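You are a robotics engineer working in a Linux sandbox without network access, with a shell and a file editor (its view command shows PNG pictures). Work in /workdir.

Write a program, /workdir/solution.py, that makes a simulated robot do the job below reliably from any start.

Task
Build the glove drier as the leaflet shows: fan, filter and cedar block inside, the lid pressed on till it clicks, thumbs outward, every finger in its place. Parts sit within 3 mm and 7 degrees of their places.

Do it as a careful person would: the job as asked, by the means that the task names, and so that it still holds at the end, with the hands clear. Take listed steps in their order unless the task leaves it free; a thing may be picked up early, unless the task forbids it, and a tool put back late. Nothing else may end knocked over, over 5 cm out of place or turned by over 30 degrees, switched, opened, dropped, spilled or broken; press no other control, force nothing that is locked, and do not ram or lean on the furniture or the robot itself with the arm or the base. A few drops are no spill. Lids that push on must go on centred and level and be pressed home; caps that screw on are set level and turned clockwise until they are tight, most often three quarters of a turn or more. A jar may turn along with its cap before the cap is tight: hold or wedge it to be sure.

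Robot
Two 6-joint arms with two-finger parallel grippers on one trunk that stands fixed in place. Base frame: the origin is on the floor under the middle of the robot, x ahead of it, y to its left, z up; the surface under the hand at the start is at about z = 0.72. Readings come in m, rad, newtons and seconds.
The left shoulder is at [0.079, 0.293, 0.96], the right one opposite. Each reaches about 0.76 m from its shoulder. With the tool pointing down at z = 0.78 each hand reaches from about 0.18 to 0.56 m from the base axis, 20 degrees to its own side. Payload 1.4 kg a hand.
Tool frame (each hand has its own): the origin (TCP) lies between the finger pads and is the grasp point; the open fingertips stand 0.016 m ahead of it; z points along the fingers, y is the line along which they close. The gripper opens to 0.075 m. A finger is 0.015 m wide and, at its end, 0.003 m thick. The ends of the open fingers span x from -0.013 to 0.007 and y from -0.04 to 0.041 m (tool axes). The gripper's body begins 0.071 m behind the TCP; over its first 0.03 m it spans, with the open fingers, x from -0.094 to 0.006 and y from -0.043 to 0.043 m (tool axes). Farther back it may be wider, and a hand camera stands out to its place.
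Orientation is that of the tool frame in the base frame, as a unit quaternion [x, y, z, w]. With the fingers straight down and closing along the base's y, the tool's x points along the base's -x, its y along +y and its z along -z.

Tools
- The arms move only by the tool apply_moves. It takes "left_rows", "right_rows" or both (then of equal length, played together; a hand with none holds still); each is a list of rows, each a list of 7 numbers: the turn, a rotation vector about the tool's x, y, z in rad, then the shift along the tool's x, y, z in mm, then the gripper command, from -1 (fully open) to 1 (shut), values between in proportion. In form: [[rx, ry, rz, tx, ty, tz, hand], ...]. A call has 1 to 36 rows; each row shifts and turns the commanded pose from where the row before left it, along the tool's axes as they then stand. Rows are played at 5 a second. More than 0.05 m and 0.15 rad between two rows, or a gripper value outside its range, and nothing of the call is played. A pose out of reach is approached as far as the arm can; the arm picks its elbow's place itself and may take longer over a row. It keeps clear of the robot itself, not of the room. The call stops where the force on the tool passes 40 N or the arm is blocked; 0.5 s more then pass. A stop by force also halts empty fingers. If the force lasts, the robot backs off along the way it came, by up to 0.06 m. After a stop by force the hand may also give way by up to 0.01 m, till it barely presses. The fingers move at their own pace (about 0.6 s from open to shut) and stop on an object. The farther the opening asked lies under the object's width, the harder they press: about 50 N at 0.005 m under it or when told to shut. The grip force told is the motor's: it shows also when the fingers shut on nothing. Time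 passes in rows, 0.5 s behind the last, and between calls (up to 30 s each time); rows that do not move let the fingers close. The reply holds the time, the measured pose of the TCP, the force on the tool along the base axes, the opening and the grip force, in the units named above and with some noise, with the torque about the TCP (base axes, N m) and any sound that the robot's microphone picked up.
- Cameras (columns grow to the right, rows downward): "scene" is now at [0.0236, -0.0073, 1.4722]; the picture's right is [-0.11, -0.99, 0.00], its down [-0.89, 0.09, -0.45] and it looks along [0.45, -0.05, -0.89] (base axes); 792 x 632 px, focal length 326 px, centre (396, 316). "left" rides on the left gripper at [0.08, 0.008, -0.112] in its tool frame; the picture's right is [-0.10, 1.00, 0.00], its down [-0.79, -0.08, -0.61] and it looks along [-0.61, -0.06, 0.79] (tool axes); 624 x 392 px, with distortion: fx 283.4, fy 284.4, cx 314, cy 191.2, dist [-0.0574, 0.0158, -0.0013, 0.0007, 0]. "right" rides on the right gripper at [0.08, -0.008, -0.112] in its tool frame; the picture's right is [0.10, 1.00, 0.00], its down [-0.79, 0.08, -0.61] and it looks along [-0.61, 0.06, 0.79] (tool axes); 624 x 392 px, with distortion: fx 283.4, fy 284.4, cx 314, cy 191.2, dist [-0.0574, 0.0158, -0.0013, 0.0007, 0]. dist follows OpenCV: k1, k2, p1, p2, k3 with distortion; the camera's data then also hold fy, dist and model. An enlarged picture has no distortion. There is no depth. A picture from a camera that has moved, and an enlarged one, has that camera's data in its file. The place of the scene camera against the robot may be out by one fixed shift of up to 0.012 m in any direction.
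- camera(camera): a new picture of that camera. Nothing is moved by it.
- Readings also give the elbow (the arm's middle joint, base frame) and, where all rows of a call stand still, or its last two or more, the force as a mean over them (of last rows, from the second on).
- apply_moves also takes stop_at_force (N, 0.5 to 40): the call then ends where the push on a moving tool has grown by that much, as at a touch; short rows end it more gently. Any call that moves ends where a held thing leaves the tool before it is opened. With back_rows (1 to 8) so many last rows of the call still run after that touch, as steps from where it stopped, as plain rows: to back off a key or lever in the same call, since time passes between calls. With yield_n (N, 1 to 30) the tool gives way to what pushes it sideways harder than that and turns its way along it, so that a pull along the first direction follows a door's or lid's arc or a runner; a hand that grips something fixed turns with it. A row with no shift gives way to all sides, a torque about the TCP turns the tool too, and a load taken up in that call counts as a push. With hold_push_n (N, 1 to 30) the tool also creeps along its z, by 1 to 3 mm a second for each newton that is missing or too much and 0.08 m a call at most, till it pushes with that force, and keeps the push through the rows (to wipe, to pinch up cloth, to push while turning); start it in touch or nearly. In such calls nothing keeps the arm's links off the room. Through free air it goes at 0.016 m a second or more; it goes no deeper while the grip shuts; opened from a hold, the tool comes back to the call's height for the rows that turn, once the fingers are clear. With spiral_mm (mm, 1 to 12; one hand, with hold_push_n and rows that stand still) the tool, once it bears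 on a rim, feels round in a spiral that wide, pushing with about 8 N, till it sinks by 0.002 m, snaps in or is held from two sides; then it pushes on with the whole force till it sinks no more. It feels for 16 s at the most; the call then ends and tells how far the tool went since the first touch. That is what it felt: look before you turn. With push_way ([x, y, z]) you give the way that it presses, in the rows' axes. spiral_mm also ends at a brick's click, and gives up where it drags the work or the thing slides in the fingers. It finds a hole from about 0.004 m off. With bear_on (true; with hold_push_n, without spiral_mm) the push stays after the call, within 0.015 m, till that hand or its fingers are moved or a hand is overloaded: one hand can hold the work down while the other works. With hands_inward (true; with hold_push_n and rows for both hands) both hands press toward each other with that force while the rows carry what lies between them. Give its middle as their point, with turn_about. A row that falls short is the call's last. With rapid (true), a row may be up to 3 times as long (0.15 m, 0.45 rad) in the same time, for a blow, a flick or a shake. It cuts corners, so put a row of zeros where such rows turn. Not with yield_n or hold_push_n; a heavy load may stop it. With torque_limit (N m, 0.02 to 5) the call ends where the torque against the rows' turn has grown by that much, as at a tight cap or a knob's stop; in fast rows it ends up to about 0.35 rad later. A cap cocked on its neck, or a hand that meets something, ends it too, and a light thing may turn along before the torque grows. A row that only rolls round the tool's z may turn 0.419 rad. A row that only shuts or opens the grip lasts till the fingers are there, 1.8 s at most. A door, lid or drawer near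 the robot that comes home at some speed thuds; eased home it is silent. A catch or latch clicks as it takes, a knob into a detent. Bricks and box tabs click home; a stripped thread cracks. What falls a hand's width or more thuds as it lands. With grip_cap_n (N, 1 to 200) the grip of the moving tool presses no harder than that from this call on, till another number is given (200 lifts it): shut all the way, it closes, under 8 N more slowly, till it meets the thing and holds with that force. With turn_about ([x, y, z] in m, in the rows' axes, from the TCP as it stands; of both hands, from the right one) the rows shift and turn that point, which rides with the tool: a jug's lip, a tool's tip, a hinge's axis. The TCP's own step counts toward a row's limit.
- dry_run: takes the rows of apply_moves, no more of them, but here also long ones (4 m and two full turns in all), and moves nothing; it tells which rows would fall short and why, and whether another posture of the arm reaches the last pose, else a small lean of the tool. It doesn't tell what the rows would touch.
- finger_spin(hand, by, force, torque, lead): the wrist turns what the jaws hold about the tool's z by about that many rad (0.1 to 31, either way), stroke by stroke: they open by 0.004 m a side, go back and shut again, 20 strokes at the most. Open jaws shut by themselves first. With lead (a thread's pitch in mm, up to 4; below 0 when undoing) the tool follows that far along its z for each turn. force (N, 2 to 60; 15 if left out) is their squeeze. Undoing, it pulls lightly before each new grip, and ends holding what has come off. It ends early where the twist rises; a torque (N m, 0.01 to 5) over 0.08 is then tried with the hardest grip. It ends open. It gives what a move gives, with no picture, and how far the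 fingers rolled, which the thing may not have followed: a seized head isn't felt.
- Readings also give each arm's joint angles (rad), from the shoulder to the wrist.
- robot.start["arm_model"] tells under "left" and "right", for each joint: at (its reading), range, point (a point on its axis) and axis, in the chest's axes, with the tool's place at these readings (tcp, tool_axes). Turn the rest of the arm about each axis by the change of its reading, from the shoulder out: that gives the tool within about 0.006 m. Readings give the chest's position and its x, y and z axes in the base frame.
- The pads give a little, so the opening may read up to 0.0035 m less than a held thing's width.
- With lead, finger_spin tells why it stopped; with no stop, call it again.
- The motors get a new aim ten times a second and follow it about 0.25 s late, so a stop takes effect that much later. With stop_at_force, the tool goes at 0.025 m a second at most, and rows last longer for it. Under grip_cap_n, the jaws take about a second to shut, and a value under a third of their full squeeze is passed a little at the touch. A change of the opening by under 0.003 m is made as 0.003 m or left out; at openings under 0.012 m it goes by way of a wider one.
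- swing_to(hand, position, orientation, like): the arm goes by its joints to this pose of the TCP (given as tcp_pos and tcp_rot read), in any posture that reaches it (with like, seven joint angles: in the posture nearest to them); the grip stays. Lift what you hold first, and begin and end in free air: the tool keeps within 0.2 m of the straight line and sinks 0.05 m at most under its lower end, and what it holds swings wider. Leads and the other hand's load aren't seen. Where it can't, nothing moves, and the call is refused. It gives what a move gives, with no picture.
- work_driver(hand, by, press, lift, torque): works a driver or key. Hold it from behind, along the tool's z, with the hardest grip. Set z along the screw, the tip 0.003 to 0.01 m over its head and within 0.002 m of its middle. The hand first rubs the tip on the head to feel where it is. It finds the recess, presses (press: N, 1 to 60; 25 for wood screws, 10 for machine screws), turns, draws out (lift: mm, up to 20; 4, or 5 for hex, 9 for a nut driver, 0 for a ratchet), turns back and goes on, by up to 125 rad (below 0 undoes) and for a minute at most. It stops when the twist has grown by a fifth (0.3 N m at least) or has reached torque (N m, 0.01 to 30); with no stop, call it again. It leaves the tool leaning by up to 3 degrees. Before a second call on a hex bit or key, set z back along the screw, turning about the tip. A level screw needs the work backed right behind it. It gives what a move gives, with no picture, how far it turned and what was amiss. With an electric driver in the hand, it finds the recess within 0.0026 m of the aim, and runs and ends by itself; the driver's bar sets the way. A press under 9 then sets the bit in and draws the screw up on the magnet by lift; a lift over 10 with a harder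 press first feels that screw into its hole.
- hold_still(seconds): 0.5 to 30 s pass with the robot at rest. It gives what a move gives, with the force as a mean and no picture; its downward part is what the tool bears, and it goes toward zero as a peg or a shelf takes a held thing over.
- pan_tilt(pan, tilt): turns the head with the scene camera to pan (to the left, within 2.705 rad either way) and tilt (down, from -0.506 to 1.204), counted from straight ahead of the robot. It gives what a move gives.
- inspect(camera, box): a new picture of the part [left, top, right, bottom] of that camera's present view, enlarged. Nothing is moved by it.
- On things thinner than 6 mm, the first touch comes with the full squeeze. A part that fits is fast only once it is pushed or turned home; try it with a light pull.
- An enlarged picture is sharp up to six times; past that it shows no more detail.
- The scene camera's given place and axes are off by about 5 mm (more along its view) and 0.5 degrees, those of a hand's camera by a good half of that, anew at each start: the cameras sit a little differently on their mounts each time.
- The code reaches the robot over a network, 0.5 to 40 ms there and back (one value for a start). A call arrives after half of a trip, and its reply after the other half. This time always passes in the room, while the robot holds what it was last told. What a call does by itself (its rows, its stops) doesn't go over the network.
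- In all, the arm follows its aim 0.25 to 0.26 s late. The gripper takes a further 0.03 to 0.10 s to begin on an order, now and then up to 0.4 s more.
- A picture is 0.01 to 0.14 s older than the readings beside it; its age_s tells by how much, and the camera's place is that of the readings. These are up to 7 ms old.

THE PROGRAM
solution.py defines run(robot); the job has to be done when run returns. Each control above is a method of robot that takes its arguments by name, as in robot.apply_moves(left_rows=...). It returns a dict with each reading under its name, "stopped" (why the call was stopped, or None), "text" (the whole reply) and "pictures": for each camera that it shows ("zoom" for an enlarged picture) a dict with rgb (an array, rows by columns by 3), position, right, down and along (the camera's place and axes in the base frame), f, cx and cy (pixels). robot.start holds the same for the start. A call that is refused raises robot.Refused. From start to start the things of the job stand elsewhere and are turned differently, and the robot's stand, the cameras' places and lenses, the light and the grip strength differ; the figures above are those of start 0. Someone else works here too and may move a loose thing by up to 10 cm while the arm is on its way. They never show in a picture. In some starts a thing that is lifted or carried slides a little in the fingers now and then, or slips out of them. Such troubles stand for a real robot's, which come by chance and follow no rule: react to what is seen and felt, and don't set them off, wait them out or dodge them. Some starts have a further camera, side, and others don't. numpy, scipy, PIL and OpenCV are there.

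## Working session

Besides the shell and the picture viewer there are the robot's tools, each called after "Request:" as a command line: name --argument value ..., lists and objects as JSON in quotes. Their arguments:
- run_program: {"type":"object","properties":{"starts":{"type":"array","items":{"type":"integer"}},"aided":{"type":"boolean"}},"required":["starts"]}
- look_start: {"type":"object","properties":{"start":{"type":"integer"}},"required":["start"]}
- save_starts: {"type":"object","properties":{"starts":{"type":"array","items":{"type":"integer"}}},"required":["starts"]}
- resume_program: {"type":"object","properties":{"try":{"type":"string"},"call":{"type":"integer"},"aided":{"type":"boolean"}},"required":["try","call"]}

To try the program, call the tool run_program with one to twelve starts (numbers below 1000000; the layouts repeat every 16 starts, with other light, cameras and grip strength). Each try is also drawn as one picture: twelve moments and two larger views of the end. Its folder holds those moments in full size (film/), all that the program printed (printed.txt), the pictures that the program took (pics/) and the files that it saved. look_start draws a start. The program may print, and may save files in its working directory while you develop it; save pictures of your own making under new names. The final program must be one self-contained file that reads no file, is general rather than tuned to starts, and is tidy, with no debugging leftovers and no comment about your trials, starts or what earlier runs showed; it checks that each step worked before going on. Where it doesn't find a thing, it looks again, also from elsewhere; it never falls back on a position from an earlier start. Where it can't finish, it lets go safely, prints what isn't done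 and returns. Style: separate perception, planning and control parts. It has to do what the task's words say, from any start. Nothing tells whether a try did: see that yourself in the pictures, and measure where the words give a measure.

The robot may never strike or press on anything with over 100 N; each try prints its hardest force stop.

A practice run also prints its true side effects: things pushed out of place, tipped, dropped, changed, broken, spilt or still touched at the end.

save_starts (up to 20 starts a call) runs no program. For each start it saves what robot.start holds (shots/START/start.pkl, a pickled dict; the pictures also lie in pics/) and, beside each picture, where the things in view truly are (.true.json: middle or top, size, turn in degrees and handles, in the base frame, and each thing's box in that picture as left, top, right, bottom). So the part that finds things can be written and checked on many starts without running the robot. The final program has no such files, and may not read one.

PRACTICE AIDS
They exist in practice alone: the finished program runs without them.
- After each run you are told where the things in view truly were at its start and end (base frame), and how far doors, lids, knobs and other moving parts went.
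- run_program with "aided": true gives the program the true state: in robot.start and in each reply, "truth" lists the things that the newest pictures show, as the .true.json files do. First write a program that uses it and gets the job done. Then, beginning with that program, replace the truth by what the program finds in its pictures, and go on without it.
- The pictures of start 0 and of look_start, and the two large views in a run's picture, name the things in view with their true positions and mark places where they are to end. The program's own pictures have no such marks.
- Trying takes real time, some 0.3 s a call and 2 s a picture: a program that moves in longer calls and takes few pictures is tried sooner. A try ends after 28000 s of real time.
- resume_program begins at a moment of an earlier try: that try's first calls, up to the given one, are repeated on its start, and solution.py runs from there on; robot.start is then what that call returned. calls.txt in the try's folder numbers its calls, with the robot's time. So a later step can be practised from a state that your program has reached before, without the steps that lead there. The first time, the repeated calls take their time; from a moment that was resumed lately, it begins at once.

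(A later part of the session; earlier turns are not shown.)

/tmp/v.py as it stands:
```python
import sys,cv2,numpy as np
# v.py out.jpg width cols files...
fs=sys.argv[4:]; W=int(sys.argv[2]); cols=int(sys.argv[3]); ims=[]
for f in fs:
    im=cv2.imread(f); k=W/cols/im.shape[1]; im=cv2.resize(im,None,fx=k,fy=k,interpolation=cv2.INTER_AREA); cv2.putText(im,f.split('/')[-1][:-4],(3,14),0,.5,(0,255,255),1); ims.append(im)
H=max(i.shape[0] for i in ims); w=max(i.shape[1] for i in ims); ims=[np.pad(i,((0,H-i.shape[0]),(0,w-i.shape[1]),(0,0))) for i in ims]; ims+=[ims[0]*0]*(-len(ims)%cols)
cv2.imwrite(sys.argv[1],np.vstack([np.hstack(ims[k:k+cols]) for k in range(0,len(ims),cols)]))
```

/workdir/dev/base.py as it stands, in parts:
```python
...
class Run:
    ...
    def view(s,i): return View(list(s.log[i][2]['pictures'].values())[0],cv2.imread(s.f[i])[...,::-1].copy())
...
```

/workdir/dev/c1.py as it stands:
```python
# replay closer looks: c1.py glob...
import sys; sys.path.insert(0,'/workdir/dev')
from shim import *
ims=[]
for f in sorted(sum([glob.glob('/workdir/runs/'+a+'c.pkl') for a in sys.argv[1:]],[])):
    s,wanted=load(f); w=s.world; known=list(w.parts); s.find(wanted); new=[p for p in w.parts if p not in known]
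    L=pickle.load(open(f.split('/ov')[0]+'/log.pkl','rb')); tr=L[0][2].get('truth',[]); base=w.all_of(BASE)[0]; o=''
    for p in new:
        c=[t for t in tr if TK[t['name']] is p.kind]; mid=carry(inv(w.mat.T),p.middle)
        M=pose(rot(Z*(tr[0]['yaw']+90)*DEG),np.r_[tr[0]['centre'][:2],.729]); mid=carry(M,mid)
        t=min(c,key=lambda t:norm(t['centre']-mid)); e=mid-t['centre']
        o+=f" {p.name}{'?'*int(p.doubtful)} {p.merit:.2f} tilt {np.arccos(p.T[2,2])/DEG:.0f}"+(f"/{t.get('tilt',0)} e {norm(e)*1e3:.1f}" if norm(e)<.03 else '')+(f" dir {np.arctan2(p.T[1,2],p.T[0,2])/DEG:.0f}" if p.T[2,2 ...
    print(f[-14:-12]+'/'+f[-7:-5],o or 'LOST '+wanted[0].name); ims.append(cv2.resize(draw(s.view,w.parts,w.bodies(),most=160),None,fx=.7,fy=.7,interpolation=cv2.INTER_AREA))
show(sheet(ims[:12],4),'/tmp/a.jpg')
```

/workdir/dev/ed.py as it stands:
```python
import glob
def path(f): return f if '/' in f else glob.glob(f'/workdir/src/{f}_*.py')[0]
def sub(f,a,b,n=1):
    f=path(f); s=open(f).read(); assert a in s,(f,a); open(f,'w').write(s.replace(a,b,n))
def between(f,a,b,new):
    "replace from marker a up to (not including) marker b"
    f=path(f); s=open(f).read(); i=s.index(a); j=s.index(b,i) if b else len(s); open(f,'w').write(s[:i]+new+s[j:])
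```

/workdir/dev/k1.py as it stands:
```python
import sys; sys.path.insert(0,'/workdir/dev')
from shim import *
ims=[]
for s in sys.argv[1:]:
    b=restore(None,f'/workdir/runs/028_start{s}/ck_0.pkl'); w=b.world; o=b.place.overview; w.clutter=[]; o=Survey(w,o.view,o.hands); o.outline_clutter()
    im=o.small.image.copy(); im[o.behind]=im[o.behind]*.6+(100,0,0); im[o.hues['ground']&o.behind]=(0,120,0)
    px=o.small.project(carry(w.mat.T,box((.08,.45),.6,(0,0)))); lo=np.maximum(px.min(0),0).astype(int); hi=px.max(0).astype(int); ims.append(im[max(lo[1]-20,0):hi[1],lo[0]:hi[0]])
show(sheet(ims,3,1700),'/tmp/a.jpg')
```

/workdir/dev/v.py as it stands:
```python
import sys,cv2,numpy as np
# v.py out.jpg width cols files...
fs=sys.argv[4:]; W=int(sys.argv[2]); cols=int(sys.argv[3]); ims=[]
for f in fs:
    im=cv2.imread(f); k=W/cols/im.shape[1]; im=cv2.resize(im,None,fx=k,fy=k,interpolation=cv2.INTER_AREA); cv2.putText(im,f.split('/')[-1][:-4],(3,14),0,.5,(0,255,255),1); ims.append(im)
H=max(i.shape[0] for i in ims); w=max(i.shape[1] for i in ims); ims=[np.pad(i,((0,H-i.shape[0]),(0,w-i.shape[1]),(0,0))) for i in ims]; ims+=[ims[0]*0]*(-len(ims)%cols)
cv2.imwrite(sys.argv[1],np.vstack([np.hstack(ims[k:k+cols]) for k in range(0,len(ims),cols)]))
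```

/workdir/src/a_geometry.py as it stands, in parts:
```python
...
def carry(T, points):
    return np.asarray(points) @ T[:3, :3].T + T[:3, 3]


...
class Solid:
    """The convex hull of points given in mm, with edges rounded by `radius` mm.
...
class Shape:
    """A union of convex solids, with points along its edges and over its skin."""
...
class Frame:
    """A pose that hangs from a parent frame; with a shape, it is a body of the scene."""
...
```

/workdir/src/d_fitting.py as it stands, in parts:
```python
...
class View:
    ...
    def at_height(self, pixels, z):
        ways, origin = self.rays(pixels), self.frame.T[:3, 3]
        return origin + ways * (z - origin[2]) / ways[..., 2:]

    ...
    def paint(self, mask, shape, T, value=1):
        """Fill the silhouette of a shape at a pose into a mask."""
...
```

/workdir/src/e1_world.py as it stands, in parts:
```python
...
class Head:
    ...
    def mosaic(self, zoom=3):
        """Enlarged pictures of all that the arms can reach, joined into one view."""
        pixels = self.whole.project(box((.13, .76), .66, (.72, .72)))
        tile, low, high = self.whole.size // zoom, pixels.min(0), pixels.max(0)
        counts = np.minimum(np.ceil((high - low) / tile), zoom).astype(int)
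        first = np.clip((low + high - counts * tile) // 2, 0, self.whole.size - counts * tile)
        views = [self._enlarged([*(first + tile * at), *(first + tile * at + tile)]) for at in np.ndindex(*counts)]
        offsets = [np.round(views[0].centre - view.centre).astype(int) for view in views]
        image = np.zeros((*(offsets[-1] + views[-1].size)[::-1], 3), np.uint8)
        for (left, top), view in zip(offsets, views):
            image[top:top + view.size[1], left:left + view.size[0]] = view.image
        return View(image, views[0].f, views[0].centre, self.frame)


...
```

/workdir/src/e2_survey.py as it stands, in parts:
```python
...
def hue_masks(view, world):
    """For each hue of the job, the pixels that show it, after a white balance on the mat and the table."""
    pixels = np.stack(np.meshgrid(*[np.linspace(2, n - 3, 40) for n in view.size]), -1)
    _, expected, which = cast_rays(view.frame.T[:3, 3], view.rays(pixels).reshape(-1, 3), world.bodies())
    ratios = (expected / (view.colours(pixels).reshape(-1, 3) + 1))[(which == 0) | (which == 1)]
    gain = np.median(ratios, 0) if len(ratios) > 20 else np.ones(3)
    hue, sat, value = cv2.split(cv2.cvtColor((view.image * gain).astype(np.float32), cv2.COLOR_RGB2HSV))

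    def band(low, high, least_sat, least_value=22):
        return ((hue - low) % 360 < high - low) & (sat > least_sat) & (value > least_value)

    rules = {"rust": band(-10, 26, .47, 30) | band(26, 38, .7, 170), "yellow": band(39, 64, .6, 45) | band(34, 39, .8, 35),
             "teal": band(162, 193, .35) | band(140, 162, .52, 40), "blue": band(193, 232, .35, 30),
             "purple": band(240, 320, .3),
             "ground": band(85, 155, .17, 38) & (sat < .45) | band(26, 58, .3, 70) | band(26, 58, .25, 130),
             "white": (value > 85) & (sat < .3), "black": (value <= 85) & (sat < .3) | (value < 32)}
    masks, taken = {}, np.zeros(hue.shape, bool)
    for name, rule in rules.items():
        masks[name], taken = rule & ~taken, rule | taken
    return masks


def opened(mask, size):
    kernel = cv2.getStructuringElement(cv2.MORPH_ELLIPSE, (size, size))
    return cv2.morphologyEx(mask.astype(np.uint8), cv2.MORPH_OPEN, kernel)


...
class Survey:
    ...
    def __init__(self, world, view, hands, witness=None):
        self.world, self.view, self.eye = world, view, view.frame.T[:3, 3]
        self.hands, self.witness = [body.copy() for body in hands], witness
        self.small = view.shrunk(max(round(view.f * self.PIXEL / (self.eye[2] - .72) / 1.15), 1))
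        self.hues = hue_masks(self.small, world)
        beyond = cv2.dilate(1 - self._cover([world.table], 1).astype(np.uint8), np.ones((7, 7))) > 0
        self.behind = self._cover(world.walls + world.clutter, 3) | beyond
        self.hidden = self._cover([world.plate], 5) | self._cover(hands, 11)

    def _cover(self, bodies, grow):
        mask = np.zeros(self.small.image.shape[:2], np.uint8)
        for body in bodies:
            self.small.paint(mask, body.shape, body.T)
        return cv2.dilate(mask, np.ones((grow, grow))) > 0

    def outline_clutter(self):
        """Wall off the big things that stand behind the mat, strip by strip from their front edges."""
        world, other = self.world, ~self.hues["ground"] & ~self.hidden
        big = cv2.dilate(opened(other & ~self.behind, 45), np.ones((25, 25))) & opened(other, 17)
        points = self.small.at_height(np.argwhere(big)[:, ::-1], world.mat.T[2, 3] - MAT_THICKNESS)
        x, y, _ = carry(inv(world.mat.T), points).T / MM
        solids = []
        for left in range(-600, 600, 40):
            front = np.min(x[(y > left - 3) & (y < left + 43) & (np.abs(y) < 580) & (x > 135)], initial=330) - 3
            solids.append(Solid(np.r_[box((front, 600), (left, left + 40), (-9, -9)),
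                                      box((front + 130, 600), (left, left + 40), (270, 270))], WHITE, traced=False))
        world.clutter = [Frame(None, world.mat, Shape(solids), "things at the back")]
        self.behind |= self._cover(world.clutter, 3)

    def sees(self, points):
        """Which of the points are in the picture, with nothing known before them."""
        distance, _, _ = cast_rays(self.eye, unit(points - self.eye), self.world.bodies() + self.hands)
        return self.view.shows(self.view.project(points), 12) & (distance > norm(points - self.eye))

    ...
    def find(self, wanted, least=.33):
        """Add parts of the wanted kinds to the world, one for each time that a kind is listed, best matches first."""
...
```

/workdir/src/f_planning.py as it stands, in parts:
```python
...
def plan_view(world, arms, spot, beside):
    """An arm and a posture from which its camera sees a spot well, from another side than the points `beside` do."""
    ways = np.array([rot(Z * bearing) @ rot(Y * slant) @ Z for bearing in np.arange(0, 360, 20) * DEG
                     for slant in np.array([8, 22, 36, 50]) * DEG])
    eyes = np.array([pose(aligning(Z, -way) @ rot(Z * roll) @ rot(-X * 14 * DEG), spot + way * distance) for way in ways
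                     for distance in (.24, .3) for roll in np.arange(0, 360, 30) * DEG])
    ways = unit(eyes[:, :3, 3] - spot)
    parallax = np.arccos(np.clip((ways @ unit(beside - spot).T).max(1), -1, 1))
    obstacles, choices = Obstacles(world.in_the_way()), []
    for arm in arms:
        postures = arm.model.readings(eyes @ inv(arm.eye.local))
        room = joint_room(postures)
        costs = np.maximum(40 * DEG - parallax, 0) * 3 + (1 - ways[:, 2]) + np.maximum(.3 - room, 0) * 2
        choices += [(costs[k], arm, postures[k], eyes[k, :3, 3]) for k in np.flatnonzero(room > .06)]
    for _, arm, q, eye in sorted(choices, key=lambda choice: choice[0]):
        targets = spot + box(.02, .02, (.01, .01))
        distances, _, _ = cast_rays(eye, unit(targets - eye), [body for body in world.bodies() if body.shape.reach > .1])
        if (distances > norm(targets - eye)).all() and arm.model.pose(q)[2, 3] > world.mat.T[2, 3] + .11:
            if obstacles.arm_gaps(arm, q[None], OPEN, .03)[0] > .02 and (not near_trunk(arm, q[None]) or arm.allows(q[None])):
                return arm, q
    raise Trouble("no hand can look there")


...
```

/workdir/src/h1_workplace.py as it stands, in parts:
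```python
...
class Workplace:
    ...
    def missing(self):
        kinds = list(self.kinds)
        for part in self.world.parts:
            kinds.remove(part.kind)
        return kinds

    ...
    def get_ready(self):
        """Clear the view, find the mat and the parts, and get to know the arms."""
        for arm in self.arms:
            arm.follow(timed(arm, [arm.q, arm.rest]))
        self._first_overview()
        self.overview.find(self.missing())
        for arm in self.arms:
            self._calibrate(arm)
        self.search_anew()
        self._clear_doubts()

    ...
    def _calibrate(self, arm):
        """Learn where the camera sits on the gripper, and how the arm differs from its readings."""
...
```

View /tmp/a.jpg

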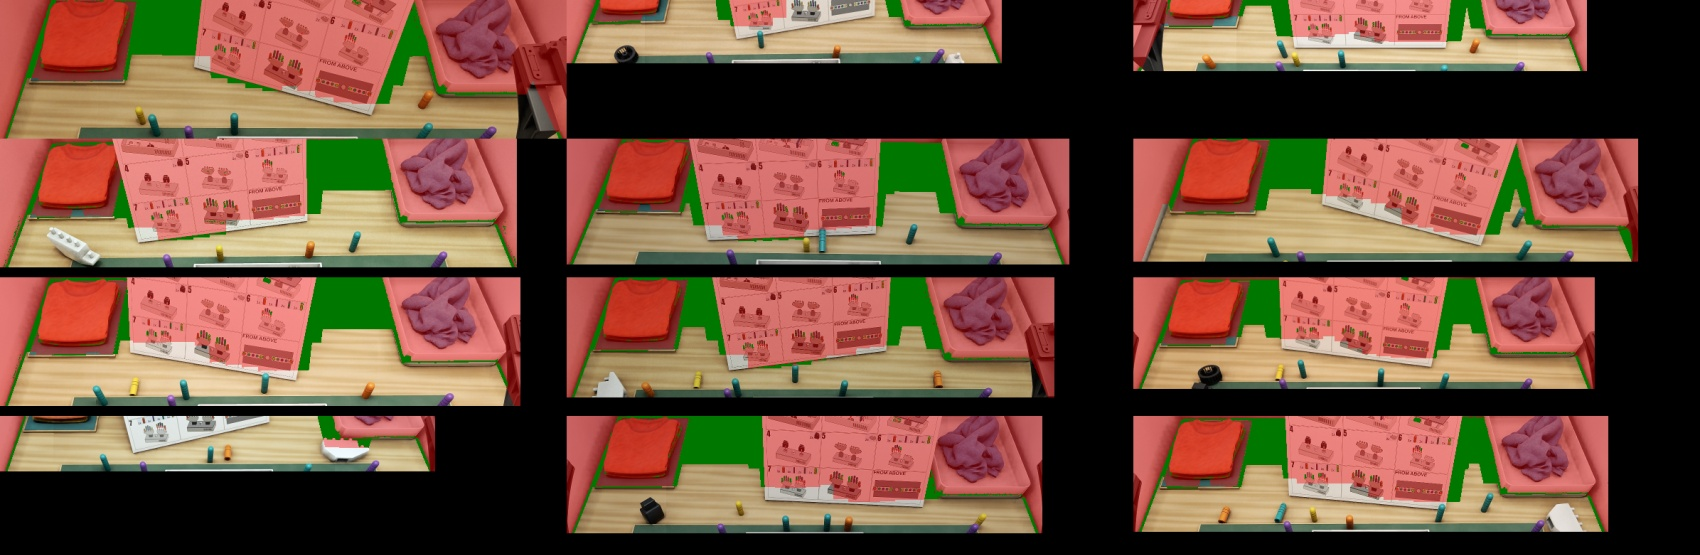

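```bash
cd /workdir; python - <<'E'
import sys; sys.path.insert(0,'/workdir/dev')
from ed import *
sub('e1','box((.13, .76), .66, (.72, .72))','box((.12, .92), .66, (.72, .72))')
between('e2','    def outline_clutter','    def sees','''    def outline_clutter(self):
        """Wall off the big things behind the mat, strip by strip: the leaflet leans back, those beside it are low."""
        world, other = self.world, ~self.hues["ground"] & ~self._cover([self.world.plate] + self.world.parts, 5)
        other = 1 - opened(~other, 5)
        big = cv2.dilate(opened(other & ~self.beyond & ~self.hidden, 45), np.ones((31, 31))) & opened(other, 17)
        big = (cv2.dilate(big, np.ones((5, 5))) & other > 0) & ~self.hidden
        points = self.small.at_height(np.argwhere(big)[:, ::-1], world.mat.T[2, 3] - MAT_THICKNESS)
        x, y, _ = carry(inv(world.mat.T), points).T / MM
        solids = []
        for left in range(-600, 600, 30):
            front = np.min(x[(y > left - 3) & (y < left + 33) & (np.abs(y) < 580) & (x > 115)], initial=330) - 3
            top = (front + 130, 270) if abs(left + 15) < 320 else (front - 8, 62)
            solids.append(Solid(np.r_[box((front, 600), (left, left + 30), (-9, -9)),
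                                      box((top[0], 600), (left, left + 30), (top[1], top[1]))], WHITE, traced=False))
        world.clutter = [Frame(None, world.mat, Shape(solids), "things at the back")]
        self.behind = self.beyond | self._cover(world.clutter, 3)

''')
between('e2','        beyond = cv2','        self.hidden =','''        self.beyond = cv2.dilate(1 - self._cover([world.table], 1).astype(np.uint8), np.ones((7, 7))) > 0
        self.behind = self.beyond | self._cover(world.clutter, 3)
''')
sub('h1','''        self.overview.find(self.missing())
        for arm in self.arms:
            self._calibrate(arm)
''','''        self.overview.find(self.missing())
        self.overview.outline_clutter()
        for arm in self.arms:
            self._calibrate(arm)
''')
sub('e2','''    hue, sat, value = cv2''','''    on_mat = cv2.dilate(view.paint(np.zeros(view.size[::-1], np.uint8), world.mat.shape, world.mat.T), np.ones((7, 7))) > 0
    hue, sat, value = cv2''')
sub('e2','band(140, 162, .52, 40), "blue"','band(140, 162, .52, 40) | band(110, 162, .25) & ~on_mat,\n             "blue"')
sub('e2','band(193, 232, .35, 30),\n             "purple"','band(193, 232, .35, 30), "purple"')
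sub('f','np.maximum(40 * DEG - parallax, 0) * 3 + (1 - ways[:, 2])','np.maximum(40 * DEG - parallax, 0) * 3 + 3 * np.abs(.87 - ways[:, 2])')
E
python dev/k1.py 33 37 38 39 40 41 42 43 45 47 44 35; python dev/c1.py '028_start35/ov/009' '028_start41/ov/*' | paste - - -; python dev/v.py /tmp/b.jpg 700 1 runs/028_start44/ov/010c.jpg
```

```text
35/09  medium finger? 0.52 tilt 0/0 e 0.8	41/09  thumb? 0.66 tilt 0	41/10  little finger 0.91 tilt 90/90 e 0.7 dir -2
41/11  medium finger 0.69 tilt 0/0 e 0.4	41/12  medium finger? 0.53 tilt 9/0 e 4.0	41/13  thumb 0.84 tilt 0
41/14  medium finger 0.77 tilt 0/0 e 1.4		
```

```bash
cd /workdir; ls; ls dev src runs; wc -l src/*.py; cat solution.py
```

```text
data
dev
pics
runs
shots
solution.py
src
start0
dev:
D.json
__pycache__
ba.py
base.py
c1.py
dv.py
ed.py
jl.py
jw.py
k1.py
kin6.pkl
mk.sh
p1.py
pshapes.py
s1.py
s2.py
shim.py
sm.sh
sol_insert.py
t1.py
t2.py
t3.py
t4.py
t5.py
t6.py
t7.py
t8.py
v.py
w1.py

runs:
002_start0
003_start0
004_start0
004_start13
004_start3
005_start0
006_start0
007_start16
008_start0
009_start0
010_start0
011_start0
012_start0
013_start0
014_start0
015_start0
016_start0
017_start0
018_start0
019_start17
019_start19
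019_start21
019_start23
019_start25
019_start26
020_start0
021_start0
022_start0
023_start0
024_start0
025_start0
026_start1
026_start2
027_start1
027_start2
027_start3
027_start4
028_start33
028_start35
028_start37
028_start38
028_start39
028_start40
028_start41
028_start42
028_start43
028_start44
028_start45
028_start47

src:
a_geometry.py
b_models.py
c_kinematics.py
d_fitting.py
e1_world.py
e2_survey.py
e3_looks.py
f_planning.py
g_control.py
h1_workplace.py
h2_handling.py
h3_job.py
   266 src/a_geometry.py
   237 src/b_models.py
   148 src/c_kinematics.py
   335 src/d_fitting.py
   162 src/e1_world.py
   266 src/e2_survey.py
    91 src/e3_looks.py
   346 src/f_planning.py
   245 src/g_control.py
   150 src/h1_workplace.py
   220 src/h2_handling.py
   144 src/h3_job.py
  2610 total
import sys; sys.path.insert(0,'/workdir/dev')
from shim import *
def run(robot): main(robot,stop=0,limit=500,keep=1)
```

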